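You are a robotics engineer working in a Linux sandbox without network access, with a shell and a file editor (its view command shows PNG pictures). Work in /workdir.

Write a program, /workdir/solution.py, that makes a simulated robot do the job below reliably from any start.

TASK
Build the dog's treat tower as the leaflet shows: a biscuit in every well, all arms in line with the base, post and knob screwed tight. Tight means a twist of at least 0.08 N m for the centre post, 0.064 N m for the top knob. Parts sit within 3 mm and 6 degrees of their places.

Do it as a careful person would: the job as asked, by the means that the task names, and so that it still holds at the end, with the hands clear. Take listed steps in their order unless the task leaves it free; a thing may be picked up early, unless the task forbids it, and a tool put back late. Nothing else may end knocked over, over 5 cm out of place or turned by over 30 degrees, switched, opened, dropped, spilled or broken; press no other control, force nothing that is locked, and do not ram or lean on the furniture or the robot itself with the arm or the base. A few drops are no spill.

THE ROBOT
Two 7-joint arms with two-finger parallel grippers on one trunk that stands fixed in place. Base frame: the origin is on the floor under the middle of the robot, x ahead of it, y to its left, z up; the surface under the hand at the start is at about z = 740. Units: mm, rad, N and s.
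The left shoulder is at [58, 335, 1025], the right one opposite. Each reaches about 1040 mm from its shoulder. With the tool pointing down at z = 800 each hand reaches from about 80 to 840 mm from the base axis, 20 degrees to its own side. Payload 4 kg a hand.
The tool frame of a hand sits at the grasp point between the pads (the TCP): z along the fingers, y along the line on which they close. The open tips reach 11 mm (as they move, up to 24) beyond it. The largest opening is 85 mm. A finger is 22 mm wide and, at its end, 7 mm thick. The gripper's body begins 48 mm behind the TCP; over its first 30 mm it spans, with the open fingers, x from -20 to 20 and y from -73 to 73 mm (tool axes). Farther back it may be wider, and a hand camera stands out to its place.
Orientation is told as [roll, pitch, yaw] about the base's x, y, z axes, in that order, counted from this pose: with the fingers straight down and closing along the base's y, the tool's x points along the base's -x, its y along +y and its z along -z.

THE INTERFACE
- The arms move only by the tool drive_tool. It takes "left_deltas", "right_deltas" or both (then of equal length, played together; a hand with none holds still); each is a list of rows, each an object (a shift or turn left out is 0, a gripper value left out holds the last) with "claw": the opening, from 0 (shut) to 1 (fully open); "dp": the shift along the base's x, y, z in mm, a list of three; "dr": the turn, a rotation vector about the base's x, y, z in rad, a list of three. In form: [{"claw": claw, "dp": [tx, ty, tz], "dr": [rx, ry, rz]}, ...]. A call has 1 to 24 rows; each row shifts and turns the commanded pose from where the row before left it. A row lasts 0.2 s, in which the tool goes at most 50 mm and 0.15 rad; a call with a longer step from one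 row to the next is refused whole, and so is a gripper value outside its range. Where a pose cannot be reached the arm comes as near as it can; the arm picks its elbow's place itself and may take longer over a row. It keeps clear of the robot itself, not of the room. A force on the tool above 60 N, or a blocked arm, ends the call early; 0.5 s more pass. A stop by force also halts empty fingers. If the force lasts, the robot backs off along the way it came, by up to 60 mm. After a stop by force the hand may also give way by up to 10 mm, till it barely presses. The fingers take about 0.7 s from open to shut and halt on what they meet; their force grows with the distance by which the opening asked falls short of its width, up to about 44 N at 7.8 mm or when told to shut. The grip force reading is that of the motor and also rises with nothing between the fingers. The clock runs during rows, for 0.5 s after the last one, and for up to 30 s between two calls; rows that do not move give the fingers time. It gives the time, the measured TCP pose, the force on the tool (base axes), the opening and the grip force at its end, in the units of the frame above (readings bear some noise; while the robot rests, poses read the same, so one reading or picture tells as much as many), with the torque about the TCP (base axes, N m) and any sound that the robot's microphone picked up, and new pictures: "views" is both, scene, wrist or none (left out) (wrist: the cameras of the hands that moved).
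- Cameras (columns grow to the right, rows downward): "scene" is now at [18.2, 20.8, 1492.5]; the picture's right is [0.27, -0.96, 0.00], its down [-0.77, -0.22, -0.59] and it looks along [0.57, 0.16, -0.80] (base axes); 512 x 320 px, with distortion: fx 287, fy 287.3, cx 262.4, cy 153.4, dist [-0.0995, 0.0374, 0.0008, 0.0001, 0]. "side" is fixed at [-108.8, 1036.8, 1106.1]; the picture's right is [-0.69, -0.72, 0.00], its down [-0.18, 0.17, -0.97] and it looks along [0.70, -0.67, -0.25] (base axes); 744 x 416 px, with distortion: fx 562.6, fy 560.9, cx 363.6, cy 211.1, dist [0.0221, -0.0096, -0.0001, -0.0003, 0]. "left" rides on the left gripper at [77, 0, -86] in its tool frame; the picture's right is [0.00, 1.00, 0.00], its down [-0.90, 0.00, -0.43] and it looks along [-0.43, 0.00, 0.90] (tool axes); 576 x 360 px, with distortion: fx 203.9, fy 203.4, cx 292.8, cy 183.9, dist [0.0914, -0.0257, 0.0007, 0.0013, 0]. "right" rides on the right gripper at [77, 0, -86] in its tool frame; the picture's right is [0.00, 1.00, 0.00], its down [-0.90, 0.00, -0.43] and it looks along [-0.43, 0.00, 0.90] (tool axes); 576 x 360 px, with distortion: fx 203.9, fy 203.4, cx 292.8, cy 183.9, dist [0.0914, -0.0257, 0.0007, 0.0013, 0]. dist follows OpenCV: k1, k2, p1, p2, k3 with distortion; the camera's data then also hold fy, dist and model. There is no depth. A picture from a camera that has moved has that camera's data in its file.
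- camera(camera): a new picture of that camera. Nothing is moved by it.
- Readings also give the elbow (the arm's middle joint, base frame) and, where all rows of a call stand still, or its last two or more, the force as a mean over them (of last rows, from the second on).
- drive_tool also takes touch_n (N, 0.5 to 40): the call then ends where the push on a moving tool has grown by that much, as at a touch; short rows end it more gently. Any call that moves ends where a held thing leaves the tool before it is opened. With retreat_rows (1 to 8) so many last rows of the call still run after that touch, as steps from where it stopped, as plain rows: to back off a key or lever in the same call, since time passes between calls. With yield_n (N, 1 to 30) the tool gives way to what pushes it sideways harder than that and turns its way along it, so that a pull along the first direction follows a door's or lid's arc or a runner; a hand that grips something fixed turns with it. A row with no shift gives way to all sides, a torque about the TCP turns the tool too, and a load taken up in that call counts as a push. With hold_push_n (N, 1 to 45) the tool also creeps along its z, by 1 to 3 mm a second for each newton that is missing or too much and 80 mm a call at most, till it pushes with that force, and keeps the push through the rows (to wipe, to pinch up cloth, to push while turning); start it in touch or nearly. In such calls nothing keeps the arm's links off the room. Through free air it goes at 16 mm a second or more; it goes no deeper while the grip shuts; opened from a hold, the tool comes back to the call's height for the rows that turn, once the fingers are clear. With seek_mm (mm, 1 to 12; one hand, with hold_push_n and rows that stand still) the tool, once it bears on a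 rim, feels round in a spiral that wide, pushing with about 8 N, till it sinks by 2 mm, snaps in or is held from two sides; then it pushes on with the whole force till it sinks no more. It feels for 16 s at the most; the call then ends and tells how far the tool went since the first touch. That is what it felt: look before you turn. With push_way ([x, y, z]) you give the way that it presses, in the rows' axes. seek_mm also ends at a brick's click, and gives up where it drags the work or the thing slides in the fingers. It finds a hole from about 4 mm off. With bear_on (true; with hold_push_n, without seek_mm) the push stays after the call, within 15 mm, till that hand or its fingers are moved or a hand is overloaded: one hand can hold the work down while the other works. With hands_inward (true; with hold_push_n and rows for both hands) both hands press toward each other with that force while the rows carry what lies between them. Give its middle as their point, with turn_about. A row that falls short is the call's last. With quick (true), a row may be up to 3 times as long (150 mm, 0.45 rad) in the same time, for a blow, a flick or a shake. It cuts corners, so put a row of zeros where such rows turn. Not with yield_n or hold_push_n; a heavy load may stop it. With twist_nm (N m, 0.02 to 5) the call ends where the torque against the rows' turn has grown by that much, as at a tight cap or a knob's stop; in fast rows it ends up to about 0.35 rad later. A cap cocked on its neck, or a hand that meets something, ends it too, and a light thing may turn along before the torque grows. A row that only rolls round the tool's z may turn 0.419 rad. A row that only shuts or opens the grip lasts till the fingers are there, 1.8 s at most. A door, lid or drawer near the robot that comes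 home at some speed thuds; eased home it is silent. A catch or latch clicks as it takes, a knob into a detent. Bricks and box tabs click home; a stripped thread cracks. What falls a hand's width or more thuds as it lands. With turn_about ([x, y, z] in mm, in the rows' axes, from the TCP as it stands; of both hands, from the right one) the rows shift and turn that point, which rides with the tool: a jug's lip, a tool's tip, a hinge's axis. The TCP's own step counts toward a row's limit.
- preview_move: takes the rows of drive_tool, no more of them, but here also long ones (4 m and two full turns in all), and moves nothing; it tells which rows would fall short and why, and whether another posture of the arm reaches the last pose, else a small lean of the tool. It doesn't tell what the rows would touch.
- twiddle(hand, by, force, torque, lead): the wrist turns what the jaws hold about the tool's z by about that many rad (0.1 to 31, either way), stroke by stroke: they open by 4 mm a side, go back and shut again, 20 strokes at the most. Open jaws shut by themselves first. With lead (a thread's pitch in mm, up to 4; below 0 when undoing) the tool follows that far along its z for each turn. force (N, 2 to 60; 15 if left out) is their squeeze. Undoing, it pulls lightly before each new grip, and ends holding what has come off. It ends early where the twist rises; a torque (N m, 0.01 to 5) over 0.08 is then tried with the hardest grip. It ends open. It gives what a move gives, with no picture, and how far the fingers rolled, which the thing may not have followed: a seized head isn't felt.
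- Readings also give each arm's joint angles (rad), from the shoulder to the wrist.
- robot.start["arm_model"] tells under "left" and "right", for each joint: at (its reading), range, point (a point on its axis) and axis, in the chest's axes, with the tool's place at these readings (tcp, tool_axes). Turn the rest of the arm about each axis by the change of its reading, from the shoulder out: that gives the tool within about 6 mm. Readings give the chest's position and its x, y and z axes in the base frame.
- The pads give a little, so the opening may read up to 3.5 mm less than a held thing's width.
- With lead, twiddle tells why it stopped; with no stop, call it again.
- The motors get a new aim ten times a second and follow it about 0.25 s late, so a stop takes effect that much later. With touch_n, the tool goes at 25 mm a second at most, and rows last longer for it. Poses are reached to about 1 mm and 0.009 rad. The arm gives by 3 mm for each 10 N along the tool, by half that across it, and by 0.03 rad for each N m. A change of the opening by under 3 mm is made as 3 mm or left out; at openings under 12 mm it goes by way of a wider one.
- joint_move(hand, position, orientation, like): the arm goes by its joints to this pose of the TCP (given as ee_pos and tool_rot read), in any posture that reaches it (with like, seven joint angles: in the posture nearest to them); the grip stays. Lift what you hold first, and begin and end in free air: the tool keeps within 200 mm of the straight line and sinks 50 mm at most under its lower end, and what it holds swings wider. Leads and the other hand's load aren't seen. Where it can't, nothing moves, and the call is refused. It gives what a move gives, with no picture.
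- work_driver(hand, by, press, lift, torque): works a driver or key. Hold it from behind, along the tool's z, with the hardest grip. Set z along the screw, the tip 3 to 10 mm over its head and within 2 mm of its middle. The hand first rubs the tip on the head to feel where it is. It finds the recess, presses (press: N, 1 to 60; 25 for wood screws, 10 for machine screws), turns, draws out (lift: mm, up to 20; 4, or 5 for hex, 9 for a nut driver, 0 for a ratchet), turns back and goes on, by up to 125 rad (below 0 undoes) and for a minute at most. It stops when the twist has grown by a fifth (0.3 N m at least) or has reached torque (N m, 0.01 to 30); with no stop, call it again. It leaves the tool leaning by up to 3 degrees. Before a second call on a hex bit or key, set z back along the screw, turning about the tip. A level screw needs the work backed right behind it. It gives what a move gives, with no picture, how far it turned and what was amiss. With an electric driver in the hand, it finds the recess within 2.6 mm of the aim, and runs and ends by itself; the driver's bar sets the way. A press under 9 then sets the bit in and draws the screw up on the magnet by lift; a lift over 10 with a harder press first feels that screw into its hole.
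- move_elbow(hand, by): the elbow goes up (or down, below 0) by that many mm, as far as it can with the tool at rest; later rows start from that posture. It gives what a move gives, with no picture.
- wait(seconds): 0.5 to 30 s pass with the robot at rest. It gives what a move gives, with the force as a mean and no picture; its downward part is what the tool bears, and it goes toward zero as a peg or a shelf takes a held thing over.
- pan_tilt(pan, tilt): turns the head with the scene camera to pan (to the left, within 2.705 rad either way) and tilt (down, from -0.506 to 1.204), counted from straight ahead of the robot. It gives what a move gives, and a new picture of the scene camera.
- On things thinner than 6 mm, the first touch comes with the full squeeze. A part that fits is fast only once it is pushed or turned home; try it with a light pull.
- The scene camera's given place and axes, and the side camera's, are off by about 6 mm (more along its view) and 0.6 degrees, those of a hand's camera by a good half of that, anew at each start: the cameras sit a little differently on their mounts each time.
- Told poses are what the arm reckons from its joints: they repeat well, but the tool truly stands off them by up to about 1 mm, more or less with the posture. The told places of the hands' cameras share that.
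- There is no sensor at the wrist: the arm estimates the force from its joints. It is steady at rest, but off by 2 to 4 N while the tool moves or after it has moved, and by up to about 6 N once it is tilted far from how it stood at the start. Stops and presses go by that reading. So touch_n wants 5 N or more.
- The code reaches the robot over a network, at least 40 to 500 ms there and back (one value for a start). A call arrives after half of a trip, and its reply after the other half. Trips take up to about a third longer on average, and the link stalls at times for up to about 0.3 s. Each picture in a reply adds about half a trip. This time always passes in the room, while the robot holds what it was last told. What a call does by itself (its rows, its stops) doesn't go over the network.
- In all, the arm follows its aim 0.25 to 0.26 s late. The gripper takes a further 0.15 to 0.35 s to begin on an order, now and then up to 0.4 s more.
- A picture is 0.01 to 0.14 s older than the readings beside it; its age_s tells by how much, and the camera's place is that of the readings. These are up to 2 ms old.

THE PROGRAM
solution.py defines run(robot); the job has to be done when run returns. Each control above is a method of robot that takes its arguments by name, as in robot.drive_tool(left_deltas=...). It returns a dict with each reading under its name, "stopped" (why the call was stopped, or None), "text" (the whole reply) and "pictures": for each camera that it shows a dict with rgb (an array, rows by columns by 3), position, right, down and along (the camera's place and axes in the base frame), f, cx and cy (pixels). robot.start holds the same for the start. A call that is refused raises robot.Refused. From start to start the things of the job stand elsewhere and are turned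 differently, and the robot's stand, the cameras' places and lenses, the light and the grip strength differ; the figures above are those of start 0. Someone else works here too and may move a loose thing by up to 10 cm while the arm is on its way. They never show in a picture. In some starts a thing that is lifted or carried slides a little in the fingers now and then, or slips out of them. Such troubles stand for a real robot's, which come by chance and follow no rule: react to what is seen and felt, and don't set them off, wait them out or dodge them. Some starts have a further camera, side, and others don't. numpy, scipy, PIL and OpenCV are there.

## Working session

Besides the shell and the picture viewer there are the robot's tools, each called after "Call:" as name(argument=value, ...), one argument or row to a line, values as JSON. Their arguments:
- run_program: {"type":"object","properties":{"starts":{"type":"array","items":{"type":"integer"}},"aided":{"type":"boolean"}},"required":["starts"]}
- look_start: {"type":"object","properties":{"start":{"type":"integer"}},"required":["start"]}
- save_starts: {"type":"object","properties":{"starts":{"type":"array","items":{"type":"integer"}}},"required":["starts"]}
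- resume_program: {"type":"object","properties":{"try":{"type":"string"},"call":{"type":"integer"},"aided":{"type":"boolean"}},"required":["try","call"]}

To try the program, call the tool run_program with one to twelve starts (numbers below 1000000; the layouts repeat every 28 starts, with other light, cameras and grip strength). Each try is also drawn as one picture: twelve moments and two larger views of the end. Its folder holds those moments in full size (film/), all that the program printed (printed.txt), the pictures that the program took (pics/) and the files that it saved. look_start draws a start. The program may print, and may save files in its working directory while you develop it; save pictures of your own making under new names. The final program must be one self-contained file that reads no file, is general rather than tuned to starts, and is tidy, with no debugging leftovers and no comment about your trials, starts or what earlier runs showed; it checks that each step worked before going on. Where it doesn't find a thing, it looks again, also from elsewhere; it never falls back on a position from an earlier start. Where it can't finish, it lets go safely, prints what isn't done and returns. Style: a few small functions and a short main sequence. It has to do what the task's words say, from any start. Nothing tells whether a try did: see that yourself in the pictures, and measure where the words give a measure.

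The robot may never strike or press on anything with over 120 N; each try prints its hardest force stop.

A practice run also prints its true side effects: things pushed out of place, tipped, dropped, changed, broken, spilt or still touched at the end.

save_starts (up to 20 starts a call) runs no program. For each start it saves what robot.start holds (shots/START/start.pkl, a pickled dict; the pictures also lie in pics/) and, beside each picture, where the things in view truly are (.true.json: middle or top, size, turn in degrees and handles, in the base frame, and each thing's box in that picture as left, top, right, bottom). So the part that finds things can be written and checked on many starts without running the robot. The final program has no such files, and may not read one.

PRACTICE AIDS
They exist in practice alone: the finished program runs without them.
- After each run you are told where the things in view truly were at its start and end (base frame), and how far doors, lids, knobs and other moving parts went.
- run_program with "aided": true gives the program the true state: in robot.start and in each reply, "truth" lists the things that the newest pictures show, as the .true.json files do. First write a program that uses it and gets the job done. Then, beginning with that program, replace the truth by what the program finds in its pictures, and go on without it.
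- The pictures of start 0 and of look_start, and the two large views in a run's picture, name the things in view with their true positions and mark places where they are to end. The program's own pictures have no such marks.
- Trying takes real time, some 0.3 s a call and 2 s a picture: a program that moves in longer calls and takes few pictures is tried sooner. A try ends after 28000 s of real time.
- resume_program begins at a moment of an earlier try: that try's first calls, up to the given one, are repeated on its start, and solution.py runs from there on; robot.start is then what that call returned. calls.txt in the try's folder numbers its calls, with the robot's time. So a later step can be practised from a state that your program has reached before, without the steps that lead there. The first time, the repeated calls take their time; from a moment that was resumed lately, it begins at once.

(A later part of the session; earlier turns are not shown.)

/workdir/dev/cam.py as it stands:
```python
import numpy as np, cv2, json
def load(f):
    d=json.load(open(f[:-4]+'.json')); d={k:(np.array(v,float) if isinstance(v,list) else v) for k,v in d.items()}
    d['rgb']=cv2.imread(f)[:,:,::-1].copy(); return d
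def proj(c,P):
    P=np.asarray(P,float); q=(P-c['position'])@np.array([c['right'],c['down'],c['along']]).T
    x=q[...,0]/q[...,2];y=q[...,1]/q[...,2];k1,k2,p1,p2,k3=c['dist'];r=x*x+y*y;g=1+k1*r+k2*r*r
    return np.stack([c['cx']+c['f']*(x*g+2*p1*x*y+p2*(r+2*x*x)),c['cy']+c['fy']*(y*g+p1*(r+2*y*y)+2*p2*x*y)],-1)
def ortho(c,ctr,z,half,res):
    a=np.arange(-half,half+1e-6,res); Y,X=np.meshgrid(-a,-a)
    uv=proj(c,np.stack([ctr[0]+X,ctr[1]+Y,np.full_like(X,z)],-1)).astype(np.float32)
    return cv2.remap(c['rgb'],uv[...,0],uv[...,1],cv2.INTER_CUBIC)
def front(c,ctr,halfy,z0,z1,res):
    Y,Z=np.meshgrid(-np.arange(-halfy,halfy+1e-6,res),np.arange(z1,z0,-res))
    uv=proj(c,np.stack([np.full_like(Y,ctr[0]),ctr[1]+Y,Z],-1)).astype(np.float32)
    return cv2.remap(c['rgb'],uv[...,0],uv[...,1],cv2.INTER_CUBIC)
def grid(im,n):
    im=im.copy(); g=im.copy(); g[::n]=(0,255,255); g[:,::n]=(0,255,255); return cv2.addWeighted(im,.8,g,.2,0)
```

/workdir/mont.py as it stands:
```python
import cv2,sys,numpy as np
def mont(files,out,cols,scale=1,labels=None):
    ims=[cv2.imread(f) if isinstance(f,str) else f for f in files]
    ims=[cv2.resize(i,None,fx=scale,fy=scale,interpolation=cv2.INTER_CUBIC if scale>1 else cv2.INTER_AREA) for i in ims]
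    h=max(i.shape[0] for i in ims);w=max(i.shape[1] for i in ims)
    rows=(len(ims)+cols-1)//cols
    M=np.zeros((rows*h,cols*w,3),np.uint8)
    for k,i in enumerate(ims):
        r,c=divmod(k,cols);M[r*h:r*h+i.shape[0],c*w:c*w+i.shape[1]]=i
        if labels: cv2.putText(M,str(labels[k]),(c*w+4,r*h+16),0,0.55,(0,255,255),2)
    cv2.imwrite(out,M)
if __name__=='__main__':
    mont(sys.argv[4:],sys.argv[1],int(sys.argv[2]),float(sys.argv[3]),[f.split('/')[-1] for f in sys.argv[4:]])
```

Call:
resume_program(
  try="runs/004_start0",
  call=35,
  aided=true,
)

```text
start 0: the program ran to its end; ended at 188 s after 85 calls; force stops 0; side effects: none; picture: runs/006_start0/film.png
truly, at the start (base frame, mm): puzzle base middle [486.0, 168.0, 755.0], turned 175.0 degrees; blue tier middle [617.0, 642.0, 750.0], turned 49.0 degrees; round biscuit middle [441.0, -7.0, 750.0], turned -98.0 degrees; round biscuit middle [433.0, -62.0, 750.0], turned -81.0 degrees; round biscuit middle [425.0, -118.0, 750.0], turned -64.0 degrees; yellow tier middle [466.0, 422.0, 750.0], turned -90.0 degrees; round biscuit middle [481.0, -13.0, 750.0], turned -58.0 degrees; round biscuit middle [473.0, -68.0, 750.0], turned -41.0 degrees; round biscuit middle [464.0, -123.0, 750.0], turned -24.0 degrees; red tier middle [716.0, 376.0, 750.0], turned -26.0 degrees; round biscuit middle [520.0, -18.0, 750.0], turned -18.0 degrees; round biscuit middle [512.0, -74.0, 750.0], turned -1.0 degrees; round biscuit middle [504.0, -129.0, 750.0], turned 16.0 degrees; green cover middle [697.0, 33.0, 746.0], turned -88.0 degrees; spacer ring middle [533.0, -236.0, 745.0], turned -46.0 degrees; centre post middle [672.0, -221.0, 795.0], turned -112.0 degrees
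truly, at the end (base frame, mm): puzzle base middle [486.0, 168.0, 755.0], turned 175.0 degrees; blue tier middle [617.0, 642.0, 750.0], turned 49.0 degrees; round biscuit middle [441.0, -7.0, 750.0], turned -98.0 degrees; round biscuit middle [433.0, -62.0, 750.0], turned -81.0 degrees; round biscuit middle [425.0, -118.0, 750.0], turned -64.0 degrees; yellow tier middle [466.0, 422.0, 750.0], turned -90.0 degrees; round biscuit middle [481.0, -13.0, 750.0], turned -58.0 degrees; round biscuit middle [473.0, -68.0, 750.0], turned -41.0 degrees; round biscuit middle [464.0, -123.0, 750.0], turned -24.0 degrees; red tier middle [716.0, 376.0, 750.0], turned -26.0 degrees; round biscuit middle [520.0, -18.0, 750.0], turned -18.0 degrees; round biscuit middle [512.0, -74.0, 750.0], turned -1.0 degrees; round biscuit middle [504.0, -129.0, 750.0], turned 16.0 degrees; green cover middle [697.0, 33.0, 746.0], turned -88.0 degrees; spacer ring middle [533.0, -236.0, 745.0], turned -46.0 degrees; centre post middle [487.0, 186.0, 813.0], turned -104.0 degrees
67.0]
   T puzzle base [486.0, 167.0, 755.0] 175.0 0 [740.0, 770.0]
right t=92.5 p=[486.4, 185.6, 841.2] r=[-0.002, 0.005, 1.283] F=[-0.1, -0.8, 0.4] T=[0.03, 0.08, -0.12] w=16.0 g=44.1 q=[1.157, 1.154, 0.918, 0.796, -0.815, 1.461, -2.407] stop=None right joints allow a turn about the tool's z of: [0.698, -5.934]
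torques -0.14 -0.15 -0.14
   T centre post [487.0, 185.0, 815.0] 117.0 0 [764.0, 866.0]
   T puzzle base [486.0, 167.0, 755.0] 175.0 0 [740.0, 770.0]
right t=115.0 p=[486.7, 185.7, 840.2] r=[-0.004, 0.002, 1.279] F=[-0.4, -2.0, 6.8] T=[-0.28, 0.38, -0.15] w=16.0 g=43.5 q=[0.944, 1.056, 0.194, 0.785, -0.169, 1.312, -2.665] stop=None right joints allow a turn about the tool's z of: [0.524, -6.109]
torques 0.05 -0.17 -0.18
   T centre post [487.0, 185.0, 814.0] -169.0 0 [763.0, 865.0]
   T puzzle base [486.0, 167.0, 755.0] 175.0 0 [740.0, 770.0]
right t=135.1 p=[486.5, 185.9, 839.3] r=[0.0, 0.004, 1.275] F=[-1.2, 0.8, 1.0] T=[-0.39, 0.29, 0.13] w=15.7 g=43.8 q=[1.176, 1.176, 1.007, 0.803, -0.899, 1.485, -2.386] stop=None right joints allow a turn about the tool's z of: [0.698, -5.934]
torques -0.08 0.09 0.0
   T centre post [487.0, 186.0, 813.0] -96.0 0 [762.0, 864.0]
   T puzzle base [486.0, 168.0, 755.0] 175.0 0 [740.0, 770.0]
strip test
right t=143.2 p=[486.5, 186.0, 839.7] r=[0.0, 0.0, 1.276] F=[-6.0, -4.5, 23.9] T=[-0.5, 0.31, -0.07] w=15.7 g=43.7 q=[1.175, 1.175, 1.0, 0.801, -0.894, 1.482, -2.388] stop=None right joints allow a turn about the tool's z of: [0.698, -5.934]
1.238 0.2 [-6.4, -6.2, 24.3] 934]
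1.183 0.17 [-6.6, -7.3, 24.0] 934]
1.131 -0.06 [-6.3, -6.7, 23.9] 109]
1.088 -0.04 [-6.0, -6.7, 23.4] 109]
   T centre post [487.0, 186.0, 813.0] -104.0 0 [762.0, 864.0]
   T puzzle base [486.0, 168.0, 755.0] 175.0 0 [740.0, 770.0]
1.037 0.0 [-6.1, -6.7, 23.2] 109]
0.982 0.16 [-6.4, -6.5, 22.9] 109]
0.934 0.08 [-5.3, -4.7, 22.0] 283]
0.881 -0.06 [-5.4, -4.8, 22.4] 283]
   T centre post [487.0, 186.0, 813.0] -104.0 0 [762.0, 864.0]
   T puzzle base [486.0, 168.0, 755.0] 175.0 0 [740.0, 770.0]
0.834 -0.05 [-3.9, -3.6, 21.9] 283]
0.784 0.12 [-4.1, -3.8, 20.9] 283]
0.736 0.12 [-3.0, -3.5, 20.8] 283]
0.687 0.1 [-2.6, -3.5, 21.3] 283]
   T centre post [487.0, 186.0, 813.0] -104.0 0 [762.0, 864.0]
   T puzzle base [486.0, 168.0, 755.0] 175.0 0 [740.0, 770.0]
0.637 0.15 [-2.9, -3.1, 20.7] 3]
0.59 0.15 [-3.0, -2.3, 20.6] 3]
-0.01
   T centre post [487.0, 186.0, 813.0] -104.0 0 [762.0, 864.0]
   T puzzle base [486.0, 168.0, 755.0] 175.0 0 [740.0, 770.0]
```

```bash
cd /workdir; cut -c1-330 runs/006_start0/printed.txt
```

```text
right t=46.5 p=[486.5, 185.2, 844.2] r=[-0.002, -0.003, 1.278] F=[1.4, 0.0, 3.2] T=[-0.03, 0.21, 0.0] w=15.7 g=44.7 q=[1.169, 1.155, 0.965, 0.812, -0.859, 1.468, -2.393] stop=None right joints allow a turn about the tool's z of: [0.698, -5.934]
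torques -0.02 -0.01 -0.03
   T centre post [487.0, 185.0, 817.0] -30.0 0 [766.0, 868.0]
   T puzzle base [486.0, 167.0, 755.0] 175.0 0 [740.0, 770.0]
right t=70.2 p=[486.9, 185.4, 842.5] r=[-0.002, 0.003, 1.277] F=[-0.3, -3.4, 5.9] T=[-0.12, 0.28, 0.03] w=15.7 g=44.0 q=[0.913, 1.054, 0.103, 0.777, -0.089, 1.318, -2.702] stop=None right joints allow a turn about the tool's z of: [0.524, -6.109]
torques -0.08 0.05 0.01
   T centre post [487.0, 185.0, 816.0] 43.0 0 [765.0, 867.0]
   T puzzle base [486.0, 167.0, 755.0] 175.0 0 [740.0, 770.0]
right t=92.5 p=[486.4, 185.6, 841.2] r=[-0.002, 0.005, 1.283] F=[-0.1, -0.8, 0.4] T=[0.03, 0.08, -0.12] w=16.0 g=44.1 q=[1.157, 1.154, 0.918, 0.796, -0.815, 1.461, -2.407] stop=None right joints allow a turn about the tool's z of: [0.698, -5.934]
torques -0.14 -0.15 -0.14
   T centre post [487.0, 185.0, 815.0] 117.0 0 [764.0, 866.0]
   T puzzle base [486.0, 167.0, 755.0] 175.0 0 [740.0, 770.0]
right t=115.0 p=[486.7, 185.7, 840.2] r=[-0.004, 0.002, 1.279] F=[-0.4, -2.0, 6.8] T=[-0.28, 0.38, -0.15] w=16.0 g=43.5 q=[0.944, 1.056, 0.194, 0.785, -0.169, 1.312, -2.665] stop=None right joints allow a turn about the tool's z of: [0.524, -6.109]
torques 0.05 -0.17 -0.18
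   T centre post [487.0, 185.0, 814.0] -169.0 0 [763.0, 865.0]
   T puzzle base [486.0, 167.0, 755.0] 175.0 0 [740.0, 770.0]
right t=135.1 p=[486.5, 185.9, 839.3] r=[0.0, 0.004, 1.275] F=[-1.2, 0.8, 1.0] T=[-0.39, 0.29, 0.13] w=15.7 g=43.8 q=[1.176, 1.176, 1.007, 0.803, -0.899, 1.485, -2.386] stop=None right joints allow a turn about the tool's z of: [0.698, -5.934]
torques -0.08 0.09 0.0
   T centre post [487.0, 186.0, 813.0] -96.0 0 [762.0, 864.0]
   T puzzle base [486.0, 168.0, 755.0] 175.0 0 [740.0, 770.0]
strip test
right t=143.2 p=[486.5, 186.0, 839.7] r=[0.0, 0.0, 1.276] F=[-6.0, -4.5, 23.9] T=[-0.5, 0.31, -0.07] w=15.7 g=43.7 q=[1.175, 1.175, 1.0, 0.801, -0.894, 1.482, -2.388] stop=None right joints allow a turn about the tool's z of: [0.698, -5.934]
1.238 0.2 [-6.4, -6.2, 24.3] 934]
1.183 0.17 [-6.6, -7.3, 24.0] 934]
1.131 -0.06 [-6.3, -6.7, 23.9] 109]
1.088 -0.04 [-6.0, -6.7, 23.4] 109]
   T centre post [487.0, 186.0, 813.0] -104.0 0 [762.0, 864.0]
   T puzzle base [486.0, 168.0, 755.0] 175.0 0 [740.0, 770.0]
1.037 0.0 [-6.1, -6.7, 23.2] 109]
0.982 0.16 [-6.4, -6.5, 22.9] 109]
0.934 0.08 [-5.3, -4.7, 22.0] 283]
0.881 -0.06 [-5.4, -4.8, 22.4] 283]
   T centre post [487.0, 186.0, 813.0] -104.0 0 [762.0, 864.0]
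   T puzzle base [486.0, 168.0, 755.0] 175.0 0 [740.0, 770.0]
0.834 -0.05 [-3.9, -3.6, 21.9] 283]
0.784 0.12 [-4.1, -3.8, 20.9] 283]
0.736 0.12 [-3.0, -3.5, 20.8] 283]
0.687 0.1 [-2.6, -3.5, 21.3] 283]
   T centre post [487.0, 186.0, 813.0] -104.0 0 [762.0, 864.0]
   T puzzle base [486.0, 168.0, 755.0] 175.0 0 [740.0, 770.0]
0.637 0.15 [-2.9, -3.1, 20.7] 3]
0.59 0.15 [-3.0, -2.3, 20.6] 3]
-0.01
   T centre post [487.0, 186.0, 813.0] -104.0 0 [762.0, 864.0]
   T puzzle base [486.0, 168.0, 755.0] 175.0 0 [740.0, 770.0]
```

```bash
cd /workdir; cat > dev/core1.py <<'E'
import numpy as np, cv2, pickle
from scipy.spatial.transform import Rotation as Rot
R0=np.diag([-1.,1.,-1.])
def rot(yaw=0,tilt=0): return Rot.from_euler('xyz',[0,tilt,yaw]).as_matrix()@R0
def wrap(a,per=2*np.pi): return (a+per/2)%per-per/2
def unit(a): return np.array([np.cos(a),np.sin(a),0])
Z=np.array([0,0,1.])
class Arm:
    def __init__(s,robot,name,st):
        s.robot=robot;s.name=name;s.st=st;s.side=1 if name=='left' else -1; s.sh=np.array([58,335.*s.side,1025])
    @property
    def p(s): return np.array(s.st[s.name+'_ee_pos'],float)
    @property
    def R(s): return Rot.from_euler('xyz',s.st[s.name+'_tool_rot']).as_matrix()@R0
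    def az(s,p): return np.arctan2(p[1]-s.sh[1],p[0]-s.sh[0])
    def out(s,p): return s.az(p)+s.side*np.pi
    @property
    def yaw(s):
        y=s.st[s.name+'_tool_rot'][2]; g=s.out(s.p)-s.side*s.st[s.name+'_joint angles'][6]; return g+wrap(y-g)
    @property
    def tilt(s): return s.st[s.name+'_tool_rot'][1]
    def info(s):
        n=s.name;t=s.st
        return f"{n} t={t['clock']} p={t[n+'_ee_pos']} r={t[n+'_tool_rot']} F={t[n+'_wrist_force']} T={t[n+'_wrist_torque']} w={t[n+'_grip_width']} g={t[n+'_grip_force']} q7={t[n+'_joint angles'][6]} {(t['stopped'] or '')[:70]}"
    def drive(s,rows,**k):
        r=s.robot.drive_tool(**{s.name+'_deltas':rows},**k); s.st.update(r); return r
    def go(s,p,yaw=None,tilt=None,claw=None,step=45,**k):
        y0,t0=s.yaw,s.tilt; yaw=y0 if yaw is None else yaw; tilt=t0 if tilt is None else tilt
        dp=np.array(p,float)-s.p
        n=int(max(1,np.ceil(np.linalg.norm(dp)/step),np.ceil(np.hypot(yaw-y0,tilt-t0)/0.13)))
        Rs=[s.R]+[rot(y0+(yaw-y0)*i/n,t0+(tilt-t0)*i/n) for i in range(1,n+1)]
        rows=[{'dp':(dp/n).tolist(),'dr':Rot.from_matrix(b@a.T).as_rotvec().tolist()} for a,b in zip(Rs,Rs[1:])]
        if claw is not None: rows[0]['claw']=claw
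        for i in range(0,n,24): r=s.drive(rows[i:i+24],**k)
        return r
    def fine(s,p,yaw,tilt,**k):
        s.go(p,yaw,tilt,**k)
        for i in range(2):
            if np.linalg.norm((s.p-p)[:2])>0.6: s.go(p,yaw,tilt)
        if np.linalg.norm(s.p-p)>2: print('MISS',np.round(s.p-p,1),s.st['text'][-300:])
    def grip(s,mm): return s.drive([{'claw':mm/85}])
    def shot(s):
        r=s.robot.camera(camera=s.name); s.truth=r.get('truth')
        return r['pictures'][s.name]
    def see(s,name):
        s.shot(); return [t for t in s.truth if name in t['name']]
def show(ts):
    for t in ts: print('   T',t['name'],t['centre'],t['yaw'],t['tilt'],t['foot_top_z'])
def hole(t):
    a=np.radians(t['yaw']+90); return np.array(t['centre'])*[1,1,0]-unit(a)*(18 if 'base' in t['name'] else 16.5),a
def short(r):
    return ' | '.join(l for l in r['text'].split('\n') if not l.startswith(('left_','right_','chest','head','clock','right joints','left joints')))
def near_arm(a,d): return d+wrap(a-d,2*np.pi/3)
def plate(A,name,z0,th,guess,B,tilt=0.35):
    A.go([*A.p[:2],950]); g=np.array([*guess,900.]); y=A.out(g); A.go(g-unit(A.az(g))*60,y,tilt,claw=0.9)
    for i in range(2):
        h,a=hole(A.see(name)[0]); y=near_arm(a,A.out(h)); p=h+unit(y)*45+Z*(740+24)
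        A.fine(p+Z*45,y,tilt)
    A.shot(); A.fine(p,y,tilt); print(A.info()); A.grip(0); print(A.info()); show(A.see(name))
    A.go(p+Z*25); print(A.info()); show(A.see(name))
    A.go(p+Z*140); 
    h,a=B; y=near_arm(a,A.out(h)); p=h+unit(y)*45+Z*(z0+24)
    q=p.copy(); q[2]=864+24+12
    A.go(q+unit(y)*110,y,tilt); show(A.see(name)); A.fine(q,y,tilt); print(A.info()); show(A.see(name))
    r=A.go(p-Z*3,step=10,touch_n=8); print(A.info()); show(A.see(name)); A.grip(70); print(A.info())
    A.go([*(A.p+unit(y)*0)[:2],900]); show(A.see(name)+[t for t in A.truth if 'base' in t['name']]); 
    return hole([t for t in A.truth if 'base' in t['name']][0])
E
cat dev/core1.py > solution.py; cat >> solution.py <<'E'
def run(robot):
    st=dict(robot.start); st.update(robot.wait(seconds=0.5)); L=Arm(robot,'left',st); A=Arm(robot,'right',st)
    A.go(A.p+Z*40); A.go([520,-150,920],A.out([520,-150]),0)
    for i in range(8):
        A.drive([{'dp':[0.3,0.3,0],'dr':[0,0,0.003]}]); print(A.p,st['right_tool_rot'],st['right_joint angles'])
    L.go(L.p+Z*100)
    B=hole(L.see('base')[0]); z=770
    def biscuit(well,ztop):
        A.go([*A.p[:2],900]); A.go([450,-80,860],A.out([450,-80]),0,claw=42/85)
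        bs=[t for t in A.see('biscuit') if t['centre'][2]<755]; b=np.array(bs[0]['centre']); b[2]=757-7+23
        y=np.radians(-8)-np.pi
        A.fine(b+Z*25,y,0); A.shot(); A.fine(b,y,0); A.grip(23); print(A.info()); A.shot()
        A.go(b+Z*(ztop-740+40)); show([t for t in A.see('biscuit') if t['centre'][2]>770+ztop-790])
        A.go([*A.p[:2],900]); 
        y=A.out(well)+wrap(np.arctan2(*(well-B[0])[1::-1])-A.out(well),np.pi)
        A.go([*well[:2],900],y,0);  A.fine(np.array([*well[:2],ztop+23+25]),y,0); A.shot()
        A.go(np.array([*well[:2],ztop+23-4]),touch_n=6,step=5); print(A.info()); A.go(A.p+Z*1.5); A.grip(34); A.go([*A.p[:2],900]); print(well)
        show([t for t in A.see('biscuit') if np.hypot(*(np.array(t['centre'])-well)[:2])<30])
    for name,guess in (('blue',(617,642)),('yellow',(466,422)),('red',(716,376))):
        B=plate(L,name,z,20,guess,B); z+=20
        L.go([500,450,950],L.out([500,450]),0.35)
        for k in range(3 if name=='blue' else 1):
            biscuit(B[0]+unit(B[1]+k*2*np.pi/3)*66,z)
        A.go([450,-150,950],A.out([450,-150]),0)
    B=plate(A,'green',z,12,(697,33),B)
E

```

```text
(no output)
```

Call:
resume_program(
  try="runs/006_start0",
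  call=120,
  aided=true,
)

```text
start 0: the program ran to its end; ended at 471 s after 232 calls; force stops 0; side effects: none; picture: runs/007_start0/film.png
truly, at the start (base frame, mm): puzzle base middle [486.0, 168.0, 755.0], turned 175.0 degrees; blue tier middle [617.0, 642.0, 750.0], turned 49.0 degrees; round biscuit middle [441.0, -7.0, 750.0], turned -98.0 degrees; round biscuit middle [433.0, -62.0, 750.0], turned -81.0 degrees; round biscuit middle [425.0, -118.0, 750.0], turned -64.0 degrees; yellow tier middle [466.0, 422.0, 750.0], turned -90.0 degrees; round biscuit middle [481.0, -13.0, 750.0], turned -58.0 degrees; round biscuit middle [473.0, -68.0, 750.0], turned -41.0 degrees; round biscuit middle [464.0, -123.0, 750.0], turned -24.0 degrees; red tier middle [716.0, 376.0, 750.0], turned -26.0 degrees; round biscuit middle [520.0, -18.0, 750.0], turned -18.0 degrees; round biscuit middle [512.0, -74.0, 750.0], turned -1.0 degrees; round biscuit middle [504.0, -129.0, 750.0], turned 16.0 degrees; green cover middle [697.0, 33.0, 746.0], turned -88.0 degrees; spacer ring middle [533.0, -236.0, 745.0], turned -46.0 degrees; centre post middle [672.0, -221.0, 795.0], turned -112.0 degrees
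truly, at the end (base frame, mm): puzzle base middle [486.0, 168.0, 755.0], turned 175.0 degrees; blue tier middle [503.0, 192.0, 780.0], turned -66.0 degrees; round biscuit middle [482.0, 119.0, 782.0], turned -6.0 degrees; round biscuit middle [548.0, 212.0, 782.0], turned -51.0 degrees; round biscuit middle [434.0, 222.0, 782.0], turned 88.0 degrees; yellow tier middle [486.0, 169.0, 800.0], turned 174.0 degrees; round biscuit middle [482.0, 118.0, 802.0], turned 27.0 degrees; round biscuit middle [473.0, -68.0, 750.0], turned -41.0 degrees; round biscuit middle [464.0, -123.0, 750.0], turned -24.0 degrees; red tier middle [711.0, 383.0, 750.0], turned -42.0 degrees; round biscuit middle [520.0, -18.0, 750.0], turned -18.0 degrees; round biscuit middle [512.0, -74.0, 750.0], turned -1.0 degrees; round biscuit middle [504.0, -129.0, 750.0], turned 16.0 degrees; green cover middle [503.0, 193.0, 816.0], turned -64.0 degrees; spacer ring middle [533.0, -236.0, 745.0], turned -46.0 degrees; centre post middle [488.0, 186.0, 813.0], turned -104.0 degrees
=54.0 g=43.4 q7=0.136 
   T red tier [715.0, 375.0, 775.0] -26.0 1 [764.0, 786.0]
   T red tier [711.0, 383.0, 750.0] -42.0 0 [740.0, 760.0]
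left t=407.6 p=[450.9, 212.3, 900.3] r=[0.002, 0.353, 2.527] F=[-1.1, -0.9, -0.2] T=[-0.02, -0.15, 0.28] w=0.0 g=24.8 q7=0.56 
   T red tier [711.0, 383.0, 750.0] -42.0 0 [740.0, 760.0]
left t=411.6 p=[450.3, 212.3, 835.8] r=[0.002, 0.351, 2.527] F=[-1.1, -0.2, 2.1] T=[0.04, 0.14, 0.26] w=0.0 g=24.5 q7=0.576 stopped in row 7 (left hand): the force on the tool changed by as much
   T red tier [711.0, 383.0, 750.0] -42.0 0 [740.0, 760.0]
left t=413.6 p=[450.8, 212.1, 835.9] r=[0.002, 0.353, 2.527] F=[-1.1, -0.7, 0.8] T=[0.08, -0.04, 0.18] w=70.4 g=0.1 q7=0.576 
   T red tier [711.0, 383.0, 750.0] -42.0 0 [740.0, 760.0]
   T puzzle base [486.0, 168.0, 755.0] 175.0 0 [740.0, 770.0]
right t=427.1 p=[452.7, -23.3, 772.1] r=[0.004, -0.001, 3.002] F=[0.2, 0.1, 0.8] T=[0.04, 0.24, 0.06] w=25.2 g=9.2 q7=0.12 
   T round biscuit [451.0, -23.0, 882.0] -60.0 0 [875.0, 888.0]
right t=436.5 p=[481.4, 120.8, 848.7] r=[0.007, 0.005, -1.656] F=[0.5, -0.6, -0.6] T=[0.08, 0.1, -0.1] w=25.2 g=9.1 q7=1.197 
[481.81652435 120.18265449   0.        ]
   T round biscuit [482.0, 119.0, 782.0] -6.0 0 [775.0, 788.0]
   T round biscuit [482.0, 118.0, 802.0] 26.0 0 [795.0, 808.0]
right t=453.2 p=[659.8, -7.5, 763.6] r=[0.0, 0.347, -2.058] F=[0.3, -1.1, 1.0] T=[0.1, 0.12, -0.03] w=76.9 g=0.1 q7=1.461 
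right t=455.2 p=[659.3, -6.7, 764.5] r=[0.005, 0.354, -2.063] F=[-0.4, -1.1, 0.4] T=[0.42, -0.05, -0.01] w=54.0 g=43.2 q7=1.463 
   T green cover [697.0, 32.0, 746.0] -88.0 0 [740.0, 752.0]
right t=456.4 p=[659.1, -7.4, 788.5] r=[0.005, 0.352, -2.063] F=[0.3, -0.4, -0.3] T=[0.14, -0.05, -0.06] w=54.0 g=43.5 q7=1.435 
   T green cover [697.0, 32.0, 770.0] -88.0 0 [764.0, 776.0]
   T green cover [493.0, 83.0, 882.0] -64.0 0 [875.0, 888.0]
right t=464.0 p=[483.3, 141.6, 900.9] r=[0.0, 0.342, -1.653] F=[0.2, -1.4, -0.8] T=[0.2, 0.11, -0.18] w=54.0 g=44.3 q7=1.454 
   T green cover [502.0, 192.0, 882.0] -64.0 1 [874.0, 889.0]
right t=467.0 p=[483.6, 141.3, 850.2] r=[0.0, 0.345, -1.653] F=[-0.2, 2.4, 2.5] T=[0.01, 0.08, -0.17] w=54.0 g=43.3 q7=1.529 
   T green cover [503.0, 192.0, 831.0] -64.0 1 [824.0, 838.0]
right t=469.3 p=[483.6, 141.6, 849.7] r=[0.0, 0.345, -1.653] F=[-0.1, -1.8, 0.9] T=[0.24, -0.05, -0.14] w=70.0 g=0.1 q7=1.529 
   T green cover [503.0, 193.0, 816.0] -64.0 0 [810.0, 822.0]
   T puzzle base [486.0, 168.0, 755.0] 175.0 0 [740.0, 770.0]
```

```bash
cd /workdir; cut -c1-220 runs/007_start0/printed.txt
```

```text
[ 522.  -149.4  919.7] [-0.002, 0.0, -2.761] [1.063, 0.899, 1.363, 1.553, -0.888, 1.421, 0.745]
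[ 521.9 -149.4  919.8] [-0.002, 0.0, -2.761] [1.063, 0.899, 1.363, 1.555, -0.888, 1.421, 0.745]
[ 521.9 -149.4  919.7] [-0.002, 0.0, -2.761] [1.063, 0.899, 1.363, 1.555, -0.888, 1.421, 0.745]
[ 522.6 -148.6  919.8] [-0.002, 0.0, -2.752] [1.063, 0.899, 1.36, 1.552, -0.887, 1.421, 0.75]
[ 522.5 -148.7  919.9] [-0.002, 0.0, -2.752] [1.063, 0.899, 1.36, 1.552, -0.887, 1.419, 0.75]
[ 523.6 -148.3  919.8] [-0.002, 0.0, -2.752] [1.061, 0.901, 1.358, 1.548, -0.887, 1.421, 0.749]
[ 523.  -147.2  919.9] [-0.002, 0.0, -2.744] [1.063, 0.899, 1.356, 1.548, -0.887, 1.419, 0.754]
[ 524.4 -147.   920.1] [-0.002, 0.0, -2.744] [1.059, 0.899, 1.356, 1.543, -0.887, 1.421, 0.752]
left t=221.4 p=[620.9, 586.5, 764.2] r=[0.0, 0.356, -1.761] F=[2.3, 1.0, -1.1] T=[-0.17, 0.3, 0.26] w=76.3 g=0.1 q7=-1.189 
left t=223.6 p=[621.1, 586.5, 764.6] r=[-0.005, 0.352, -1.763] F=[1.5, 1.0, -0.7] T=[-0.14, -0.01, 0.21] w=54.0 g=43.4 q7=-1.185 
   T blue tier [617.0, 642.0, 750.0] 49.0 0 [740.0, 760.0]
left t=224.8 p=[620.7, 586.9, 788.6] r=[0.002, 0.354, -1.761] F=[2.0, 0.0, -2.7] T=[0.01, 0.18, 0.22] w=54.0 g=43.4 q7=-1.173 
   T blue tier [617.0, 642.0, 775.0] 49.0 0 [764.0, 785.0]
   T blue tier [411.0, 256.0, 885.0] -66.0 1 [874.0, 896.0]
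left t=234.2 p=[450.1, 211.9, 900.2] r=[0.0, 0.349, 2.529] F=[-1.2, -0.4, -0.7] T=[0.08, -0.17, 0.15] w=54.0 g=43.5 q7=0.286 
   T blue tier [501.0, 193.0, 885.0] -66.0 0 [875.0, 896.0]
left t=239.8 p=[451.9, 211.8, 794.6] r=[-0.003, 0.353, 2.527] F=[-0.9, -1.2, 0.9] T=[0.18, -0.05, 0.09] w=54.0 g=43.3 q7=0.209 stopped in row 11 (left hand): the force on the tool changed by as muc
   T blue tier [503.0, 193.0, 780.0] -66.0 0 [770.0, 790.0]
left t=241.4 p=[452.0, 211.8, 794.6] r=[-0.002, 0.353, 2.527] F=[-0.8, -1.1, 0.6] T=[0.15, -0.01, 0.13] w=70.4 g=0.1 q7=0.209 
   T blue tier [503.0, 193.0, 780.0] -66.0 0 [770.0, 790.0]
   T puzzle base [486.0, 168.0, 755.0] 175.0 0 [740.0, 770.0]
right t=255.1 p=[440.6, -7.5, 773.4] r=[-0.002, -0.007, 3.002] F=[0.3, 0.0, 1.0] T=[0.02, 0.1, 0.0] w=25.6 g=6.7 q7=0.066 
   T round biscuit [442.0, -8.0, 840.0] -98.0 0 [834.0, 847.0]
right t=265.8 p=[482.1, 119.8, 814.2] r=[-0.002, 0.0, -1.66] F=[0.1, -0.1, 3.0] T=[-0.17, 0.14, 0.01] w=25.6 g=6.5 q7=1.182 stopped in row 6 (right hand): the force on the tool changed by as muc
[481.81652435 120.18265449   0.        ]
   T round biscuit [483.0, 119.0, 782.0] -5.0 0 [775.0, 788.0]
right t=278.5 p=[432.8, -62.4, 773.2] r=[-0.004, -0.002, 2.995] F=[0.5, 0.7, 1.4] T=[0.01, 0.17, -0.06] w=25.6 g=7.8 q7=0.222 
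   T round biscuit [483.0, 119.0, 782.0] -5.0 0 [775.0, 788.0]
   T round biscuit [433.0, -63.0, 840.0] -82.0 0 [834.0, 847.0]
MISS [-1.4 -1.9  0.2]  as the arm can: row 1 (row 1: joint 4 at its end (1 is at the shoulder); short by 5.0 mm and 0.017 rad)
right joints allow a turn about the tool's z of: [2.618, -3.316]
chest position: [0.3, -0.0, 1024.9]
chest axes: [[1.0, 0.0, 0.0], [0.0, 1.0, 0.0], [0.0, 0.0, 1.0]]
head pan, tilt: [0.274, 0.935]
right t=290.9 p=[546.5, 214.4, 814.0] r=[-0.004, 0.007, -2.709] F=[0.0, 0.4, 1.0] T=[0.03, 0.24, -0.17] w=25.6 g=19.3 q7=-0.339 stopped in row 6 (right hand): the force on the tool changed by as muc
[547.38511731 213.82430984   0.        ]
   T round biscuit [547.0, 213.0, 782.0] -50.0 0 [775.0, 788.0]
right t=305.8 p=[425.0, -117.6, 773.2] r=[-0.005, 0.002, 3.003] F=[0.3, 0.4, 0.1] T=[0.06, 0.24, -0.12] w=25.2 g=7.9 q7=0.445 
   T round biscuit [483.0, 119.0, 782.0] -5.0 0 [775.0, 788.0]
   T round biscuit [547.0, 213.0, 782.0] -50.0 0 [775.0, 788.0]
   T round biscuit [425.0, -118.0, 841.0] -64.0 1 [834.0, 847.0]
right t=317.2 p=[434.0, 224.1, 814.4] r=[0.002, 0.004, -0.614] F=[0.0, 0.2, 1.8] T=[-0.11, 0.11, -0.08] w=25.2 g=8.7 q7=1.918 stopped in row 6 (right hand): the force on the tool changed by as muc
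[433.50476845 223.78754936   0.        ]
   T round biscuit [434.0, 222.0, 782.0] 89.0 0 [775.0, 788.0]
left t=333.8 p=[426.8, 383.3, 763.6] r=[-0.002, 0.351, -2.091] F=[1.8, 1.0, -1.1] T=[-0.2, 0.17, 0.36] w=76.3 g=0.1 q7=-1.237 
left t=336.2 p=[426.6, 382.8, 763.7] r=[0.0, 0.351, -2.089] F=[1.9, 2.1, -1.5] T=[-0.38, 0.15, 0.34] w=54.0 g=43.8 q7=-1.237 
   T yellow tier [466.0, 423.0, 750.0] -90.0 0 [740.0, 760.0]
left t=337.5 p=[427.5, 382.9, 790.0] r=[0.0, 0.349, -2.091] F=[2.2, 0.5, -3.0] T=[-0.03, 0.1, 0.15] w=54.0 g=43.7 q7=-1.22 
   T yellow tier [467.0, 423.0, 776.0] -90.0 0 [766.0, 786.0]
   T yellow tier [396.0, 231.0, 886.0] 174.0 0 [876.0, 897.0]
left t=346.9 p=[450.9, 211.1, 899.8] r=[-0.002, 0.347, 2.538] F=[-1.1, 0.5, -1.4] T=[-0.23, 0.04, 0.27] w=54.0 g=43.5 q7=0.618 
   T yellow tier [487.0, 168.0, 886.0] 175.0 0 [875.0, 896.0]
left t=351.9 p=[450.2, 212.7, 813.9] r=[0.001, 0.354, 2.538] F=[-2.1, -0.6, 1.1] T=[0.02, -0.08, 0.24] w=54.0 g=43.3 q7=0.712 stopped in row 9 (left hand): the force on the tool changed by as much
   T yellow tier [486.0, 170.0, 800.0] 175.0 0 [790.0, 811.0]
left t=353.5 p=[450.4, 212.7, 813.9] r=[0.009, 0.349, 2.541] F=[-2.1, -0.4, 0.3] T=[-0.12, -0.07, 0.24] w=70.4 g=0.1 q7=0.712 
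   T yellow tier [486.0, 170.0, 800.0] 175.0 0 [790.0, 810.0]
   T puzzle base [486.0, 168.0, 755.0] 175.0 0 [740.0, 770.0]
right t=367.4 p=[481.7, -12.9, 772.5] r=[0.002, -0.003, 3.002] F=[-0.5, 0.6, 0.0] T=[0.04, 0.02, -0.16] w=22.3 g=0.0 q7=0.077 
right t=378.8 p=[481.7, 121.1, 834.1] r=[0.003, -0.003, -1.658] F=[-0.5, 0.3, 0.9] T=[-0.14, 0.15, -0.01] w=22.3 g=0.0 q7=1.199 stopped in row 6 (right hand): the force on the tool changed by as muc
[481.81652435 120.18265449   0.        ]
   T round biscuit [483.0, 119.0, 782.0] -5.0 0 [775.0, 788.0]
left t=397.4 p=[664.3, 357.7, 764.0] r=[0.003, 0.353, -3.07] F=[-0.5, 0.2, 0.0] T=[-0.27, -0.05, 0.17] w=76.3 g=0.0 q7=0.154 
left t=399.4 p=[664.1, 357.9, 764.0] r=[0.003, 0.353, -3.068] F=[0.4, 0.7, 0.2] T=[-0.46, 0.04, 0.15] w=54.0 g=43.2 q7=0.152 
   T red tier [716.0, 376.0, 750.0] -26.0 0 [740.0, 760.0]
left t=400.6 p=[663.2, 357.1, 787.7] r=[-0.005, 0.345, -3.073] F=[1.2, 0.5, -1.7] T=[-0.15, 0.1, 0.3] w=54.0 g=43.4 q7=0.136 
   T red tier [715.0, 375.0, 775.0] -26.0 1 [764.0, 786.0]
   T red tier [711.0, 383.0, 750.0] -42.0 0 [740.0, 760.0]
left t=407.6 p=[450.9, 212.3, 900.3] r=[0.002, 0.353, 2.527] F=[-1.1, -0.9, -0.2] T=[-0.02, -0.15, 0.28] w=0.0 g=24.8 q7=0.56 
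   T red tier [711.0, 383.0, 750.0] -42.0 0 [740.0, 760.0]
left t=411.6 p=[450.3, 212.3, 835.8] r=[0.002, 0.351, 2.527] F=[-1.1, -0.2, 2.1] T=[0.04, 0.14, 0.26] w=0.0 g=24.5 q7=0.576 stopped in row 7 (left hand): the force on the tool changed by as much
   T red tier [711.0, 383.0, 750.0] -42.0 0 [740.0, 760.0]
left t=413.6 p=[450.8, 212.1, 835.9] r=[0.002, 0.353, 2.527] F=[-1.1, -0.7, 0.8] T=[0.08, -0.04, 0.18] w=70.4 g=0.1 q7=0.576 
   T red tier [711.0, 383.0, 750.0] -42.0 0 [740.0, 760.0]
   T puzzle base [486.0, 168.0, 755.0] 175.0 0 [740.0, 770.0]
right t=427.1 p=[452.7, -23.3, 772.1] r=[0.004, -0.001, 3.002] F=[0.2, 0.1, 0.8] T=[0.04, 0.24, 0.06] w=25.2 g=9.2 q7=0.12 
   T round biscuit [451.0, -23.0, 882.0] -60.0 0 [875.0, 888.0]
right t=436.5 p=[481.4, 120.8, 848.7] r=[0.007, 0.005, -1.656] F=[0.5, -0.6, -0.6] T=[0.08, 0.1, -0.1] w=25.2 g=9.1 q7=1.197 
[481.81652435 120.18265449   0.        ]
   T round biscuit [482.0, 119.0, 782.0] -6.0 0 [775.0, 788.0]
   T round biscuit [482.0, 118.0, 802.0] 26.0 0 [795.0, 808.0]
right t=453.2 p=[659.8, -7.5, 763.6] r=[0.0, 0.347, -2.058] F=[0.3, -1.1, 1.0] T=[0.1, 0.12, -0.03] w=76.9 g=0.1 q7=1.461 
right t=455.2 p=[659.3, -6.7, 764.5] r=[0.005, 0.354, -2.063] F=[-0.4, -1.1, 0.4] T=[0.42, -0.05, -0.01] w=54.0 g=43.2 q7=1.463 
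   T green cover [697.0, 32.0, 746.0] -88.0 0 [740.0, 752.0]
right t=456.4 p=[659.1, -7.4, 788.5] r=[0.005, 0.352, -2.063] F=[0.3, -0.4, -0.3] T=[0.14, -0.05, -0.06] w=54.0 g=43.5 q7=1.435 
   T green cover [697.0, 32.0, 770.0] -88.0 0 [764.0, 776.0]
   T green cover [493.0, 83.0, 882.0] -64.0 0 [875.0, 888.0]
right t=464.0 p=[483.3, 141.6, 900.9] r=[0.0, 0.342, -1.653] F=[0.2, -1.4, -0.8] T=[0.2, 0.11, -0.18] w=54.0 g=44.3 q7=1.454 
   T green cover [502.0, 192.0, 882.0] -64.0 1 [874.0, 889.0]
right t=467.0 p=[483.6, 141.3, 850.2] r=[0.0, 0.345, -1.653] F=[-0.2, 2.4, 2.5] T=[0.01, 0.08, -0.17] w=54.0 g=43.3 q7=1.529 
   T green cover [503.0, 192.0, 831.0] -64.0 1 [824.0, 838.0]
right t=469.3 p=[483.6, 141.6, 849.7] r=[0.0, 0.345, -1.653] F=[-0.1, -1.8, 0.9] T=[0.24, -0.05, -0.14] w=70.0 g=0.1 q7=1.529 
   T green cover [503.0, 193.0, 816.0] -64.0 0 [810.0, 822.0]
   T puzzle base [486.0, 168.0, 755.0] 175.0 0 [740.0, 770.0]
```

```bash
cd /workdir; ls runs/007_start0/pics/*.png | sed 's/.*\///;s/.png//' | tr '\n' ' '; tail -1 runs/007_start0/calls.txt; python3 - <<'E'
from mont import *
import glob
f=sorted(glob.glob('runs/007_start0/pics/*.png'))
f=[x for x in f if not x.split('/')[-1].startswith('000')]
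idx=[3,5,6,7,8,9,10,11,12,14,15,31]
mont([f[i] for i in idx],'v/a.png',3,0.9,[f[i].split('/')[-1] for i in idx])
E
```

```text
145_right 160_left 165_left 167_left 171_left 176_left 178_left 181_left 185_left 188_left 191_left 195_right 199_right 203_right 205_right 210_right 216_right 219_right 221_right 225_right 227_right 234_right 239_right 243_right 245_right 248_right 250_right 255_right 260_right 264_left 267_left 269_left 272_left 274_left 277_left 281_left 284_left 287_left 291_right 293_right 298_right 300_right 307_right 312_right 316_left 319_left 324_left 328_left 330_left 333_left 336_left 338_left 341_left 346_right 348_right 353_right 355_right 359_right 365_right 369_right 373_right 375_right 379_right 381_right 384_right 389_right 391_right 394_right 352 470.7 s camera
```

View /workdir/v/a.png

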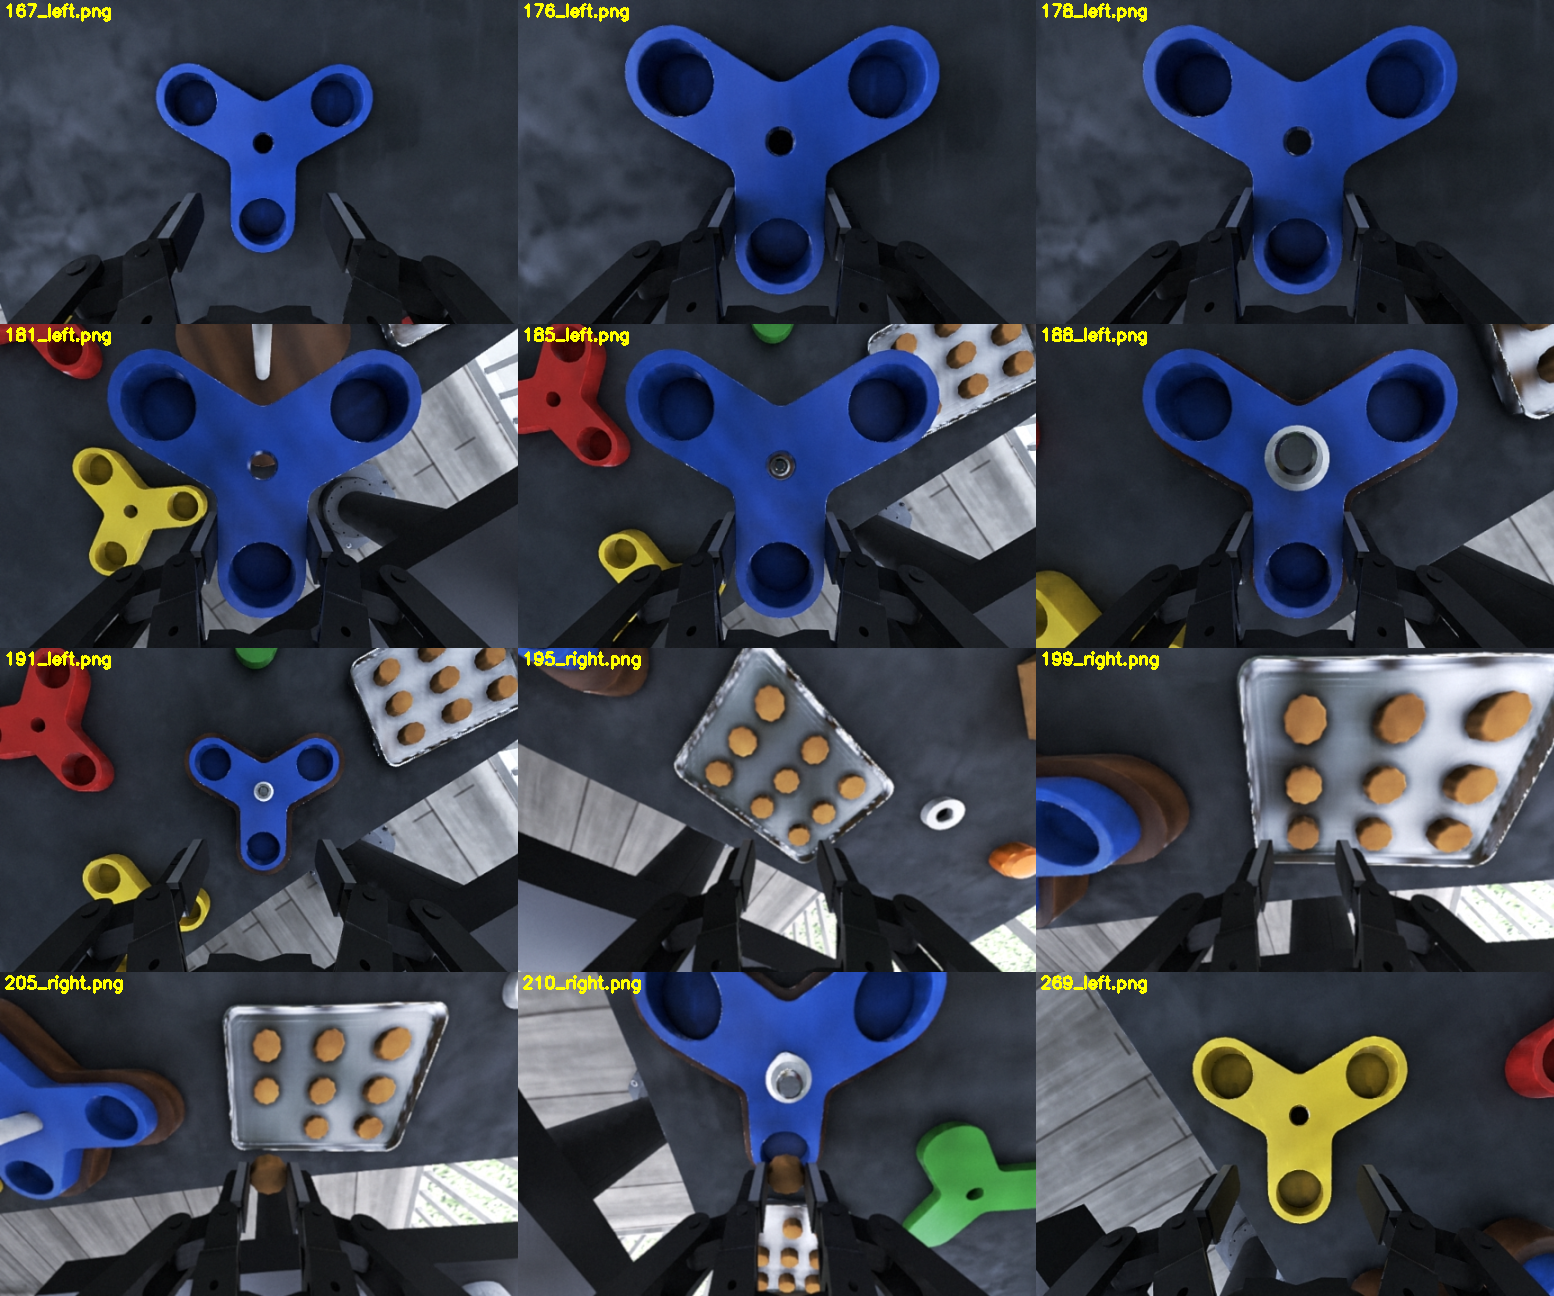

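```bash
cd /workdir; grep -n " 44[0-4]\.[0-9] s" runs/007_start0/calls.txt | head; python3 - <<'E'
import sys; sys.path.insert(0,'dev')
from cam import *
for f in ('029','035','032'):
    c=load(f'runs/003_start0/pics/{f}_right.png'); o=ortho(c,(540,-350),755,60,1).astype(float)
    m=(o[...,0]-o[...,2]>70); y,x=np.nonzero(m); print(600-y.mean(),-290-x.mean(),np.ptp(x),np.ptp(y))
E
cat dev/core1.py > solution.py; cat >> solution.py <<'E'
def run(robot):
    st=dict(robot.start); st.update(robot.wait(seconds=0.5)); L=Arm(robot,'left',st); A=Arm(robot,'right',st)
    A.go([*A.p[:2],950]); A.go([450,-150,950],A.out([450,-150]),0)
    B=(np.array([487.6,185.9,0]),np.radians(265))
    B=plate(L,'red',810,20,(716,376),B); L.go([500,450,950],L.out([500,450]),0.35)
    B=plate(A,'green',830,12,(697,33),B)
    A.go([533,-236,900],A.out([533,-236]),0.2,claw=55/85); t=A.see('ring')[0]; p=np.array([*t['centre'][:2],740+25.])
    y=A.out(p); A.fine(p+Z*30,y,0); A.shot(); A.fine(p,y,0); A.grip(0); print(A.info()); A.go(p+Z*140); show(A.see('ring'))
    h=B[0]; y=A.out(h); A.go(h+Z*905+unit(y)*77,y,0); A.shot(); A.fine(h+Z*895,y,0); show(A.see('ring')); A.go(h+Z*(842+25-3),touch_n=6,step=5); print(A.info()); A.grip(55); A.go(h+Z*910); show(A.see('ring'))
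E

```

```text
324:324 440.0 s camera
325:325 442.9 s drive_tool
326:326 443.8 s drive_tool
540.3401486988847 -350.9969021065675 44 47
541.1863354037267 -350.12608695652176 42 48
540.5221793635487 -353.68177434908387 57 51
```

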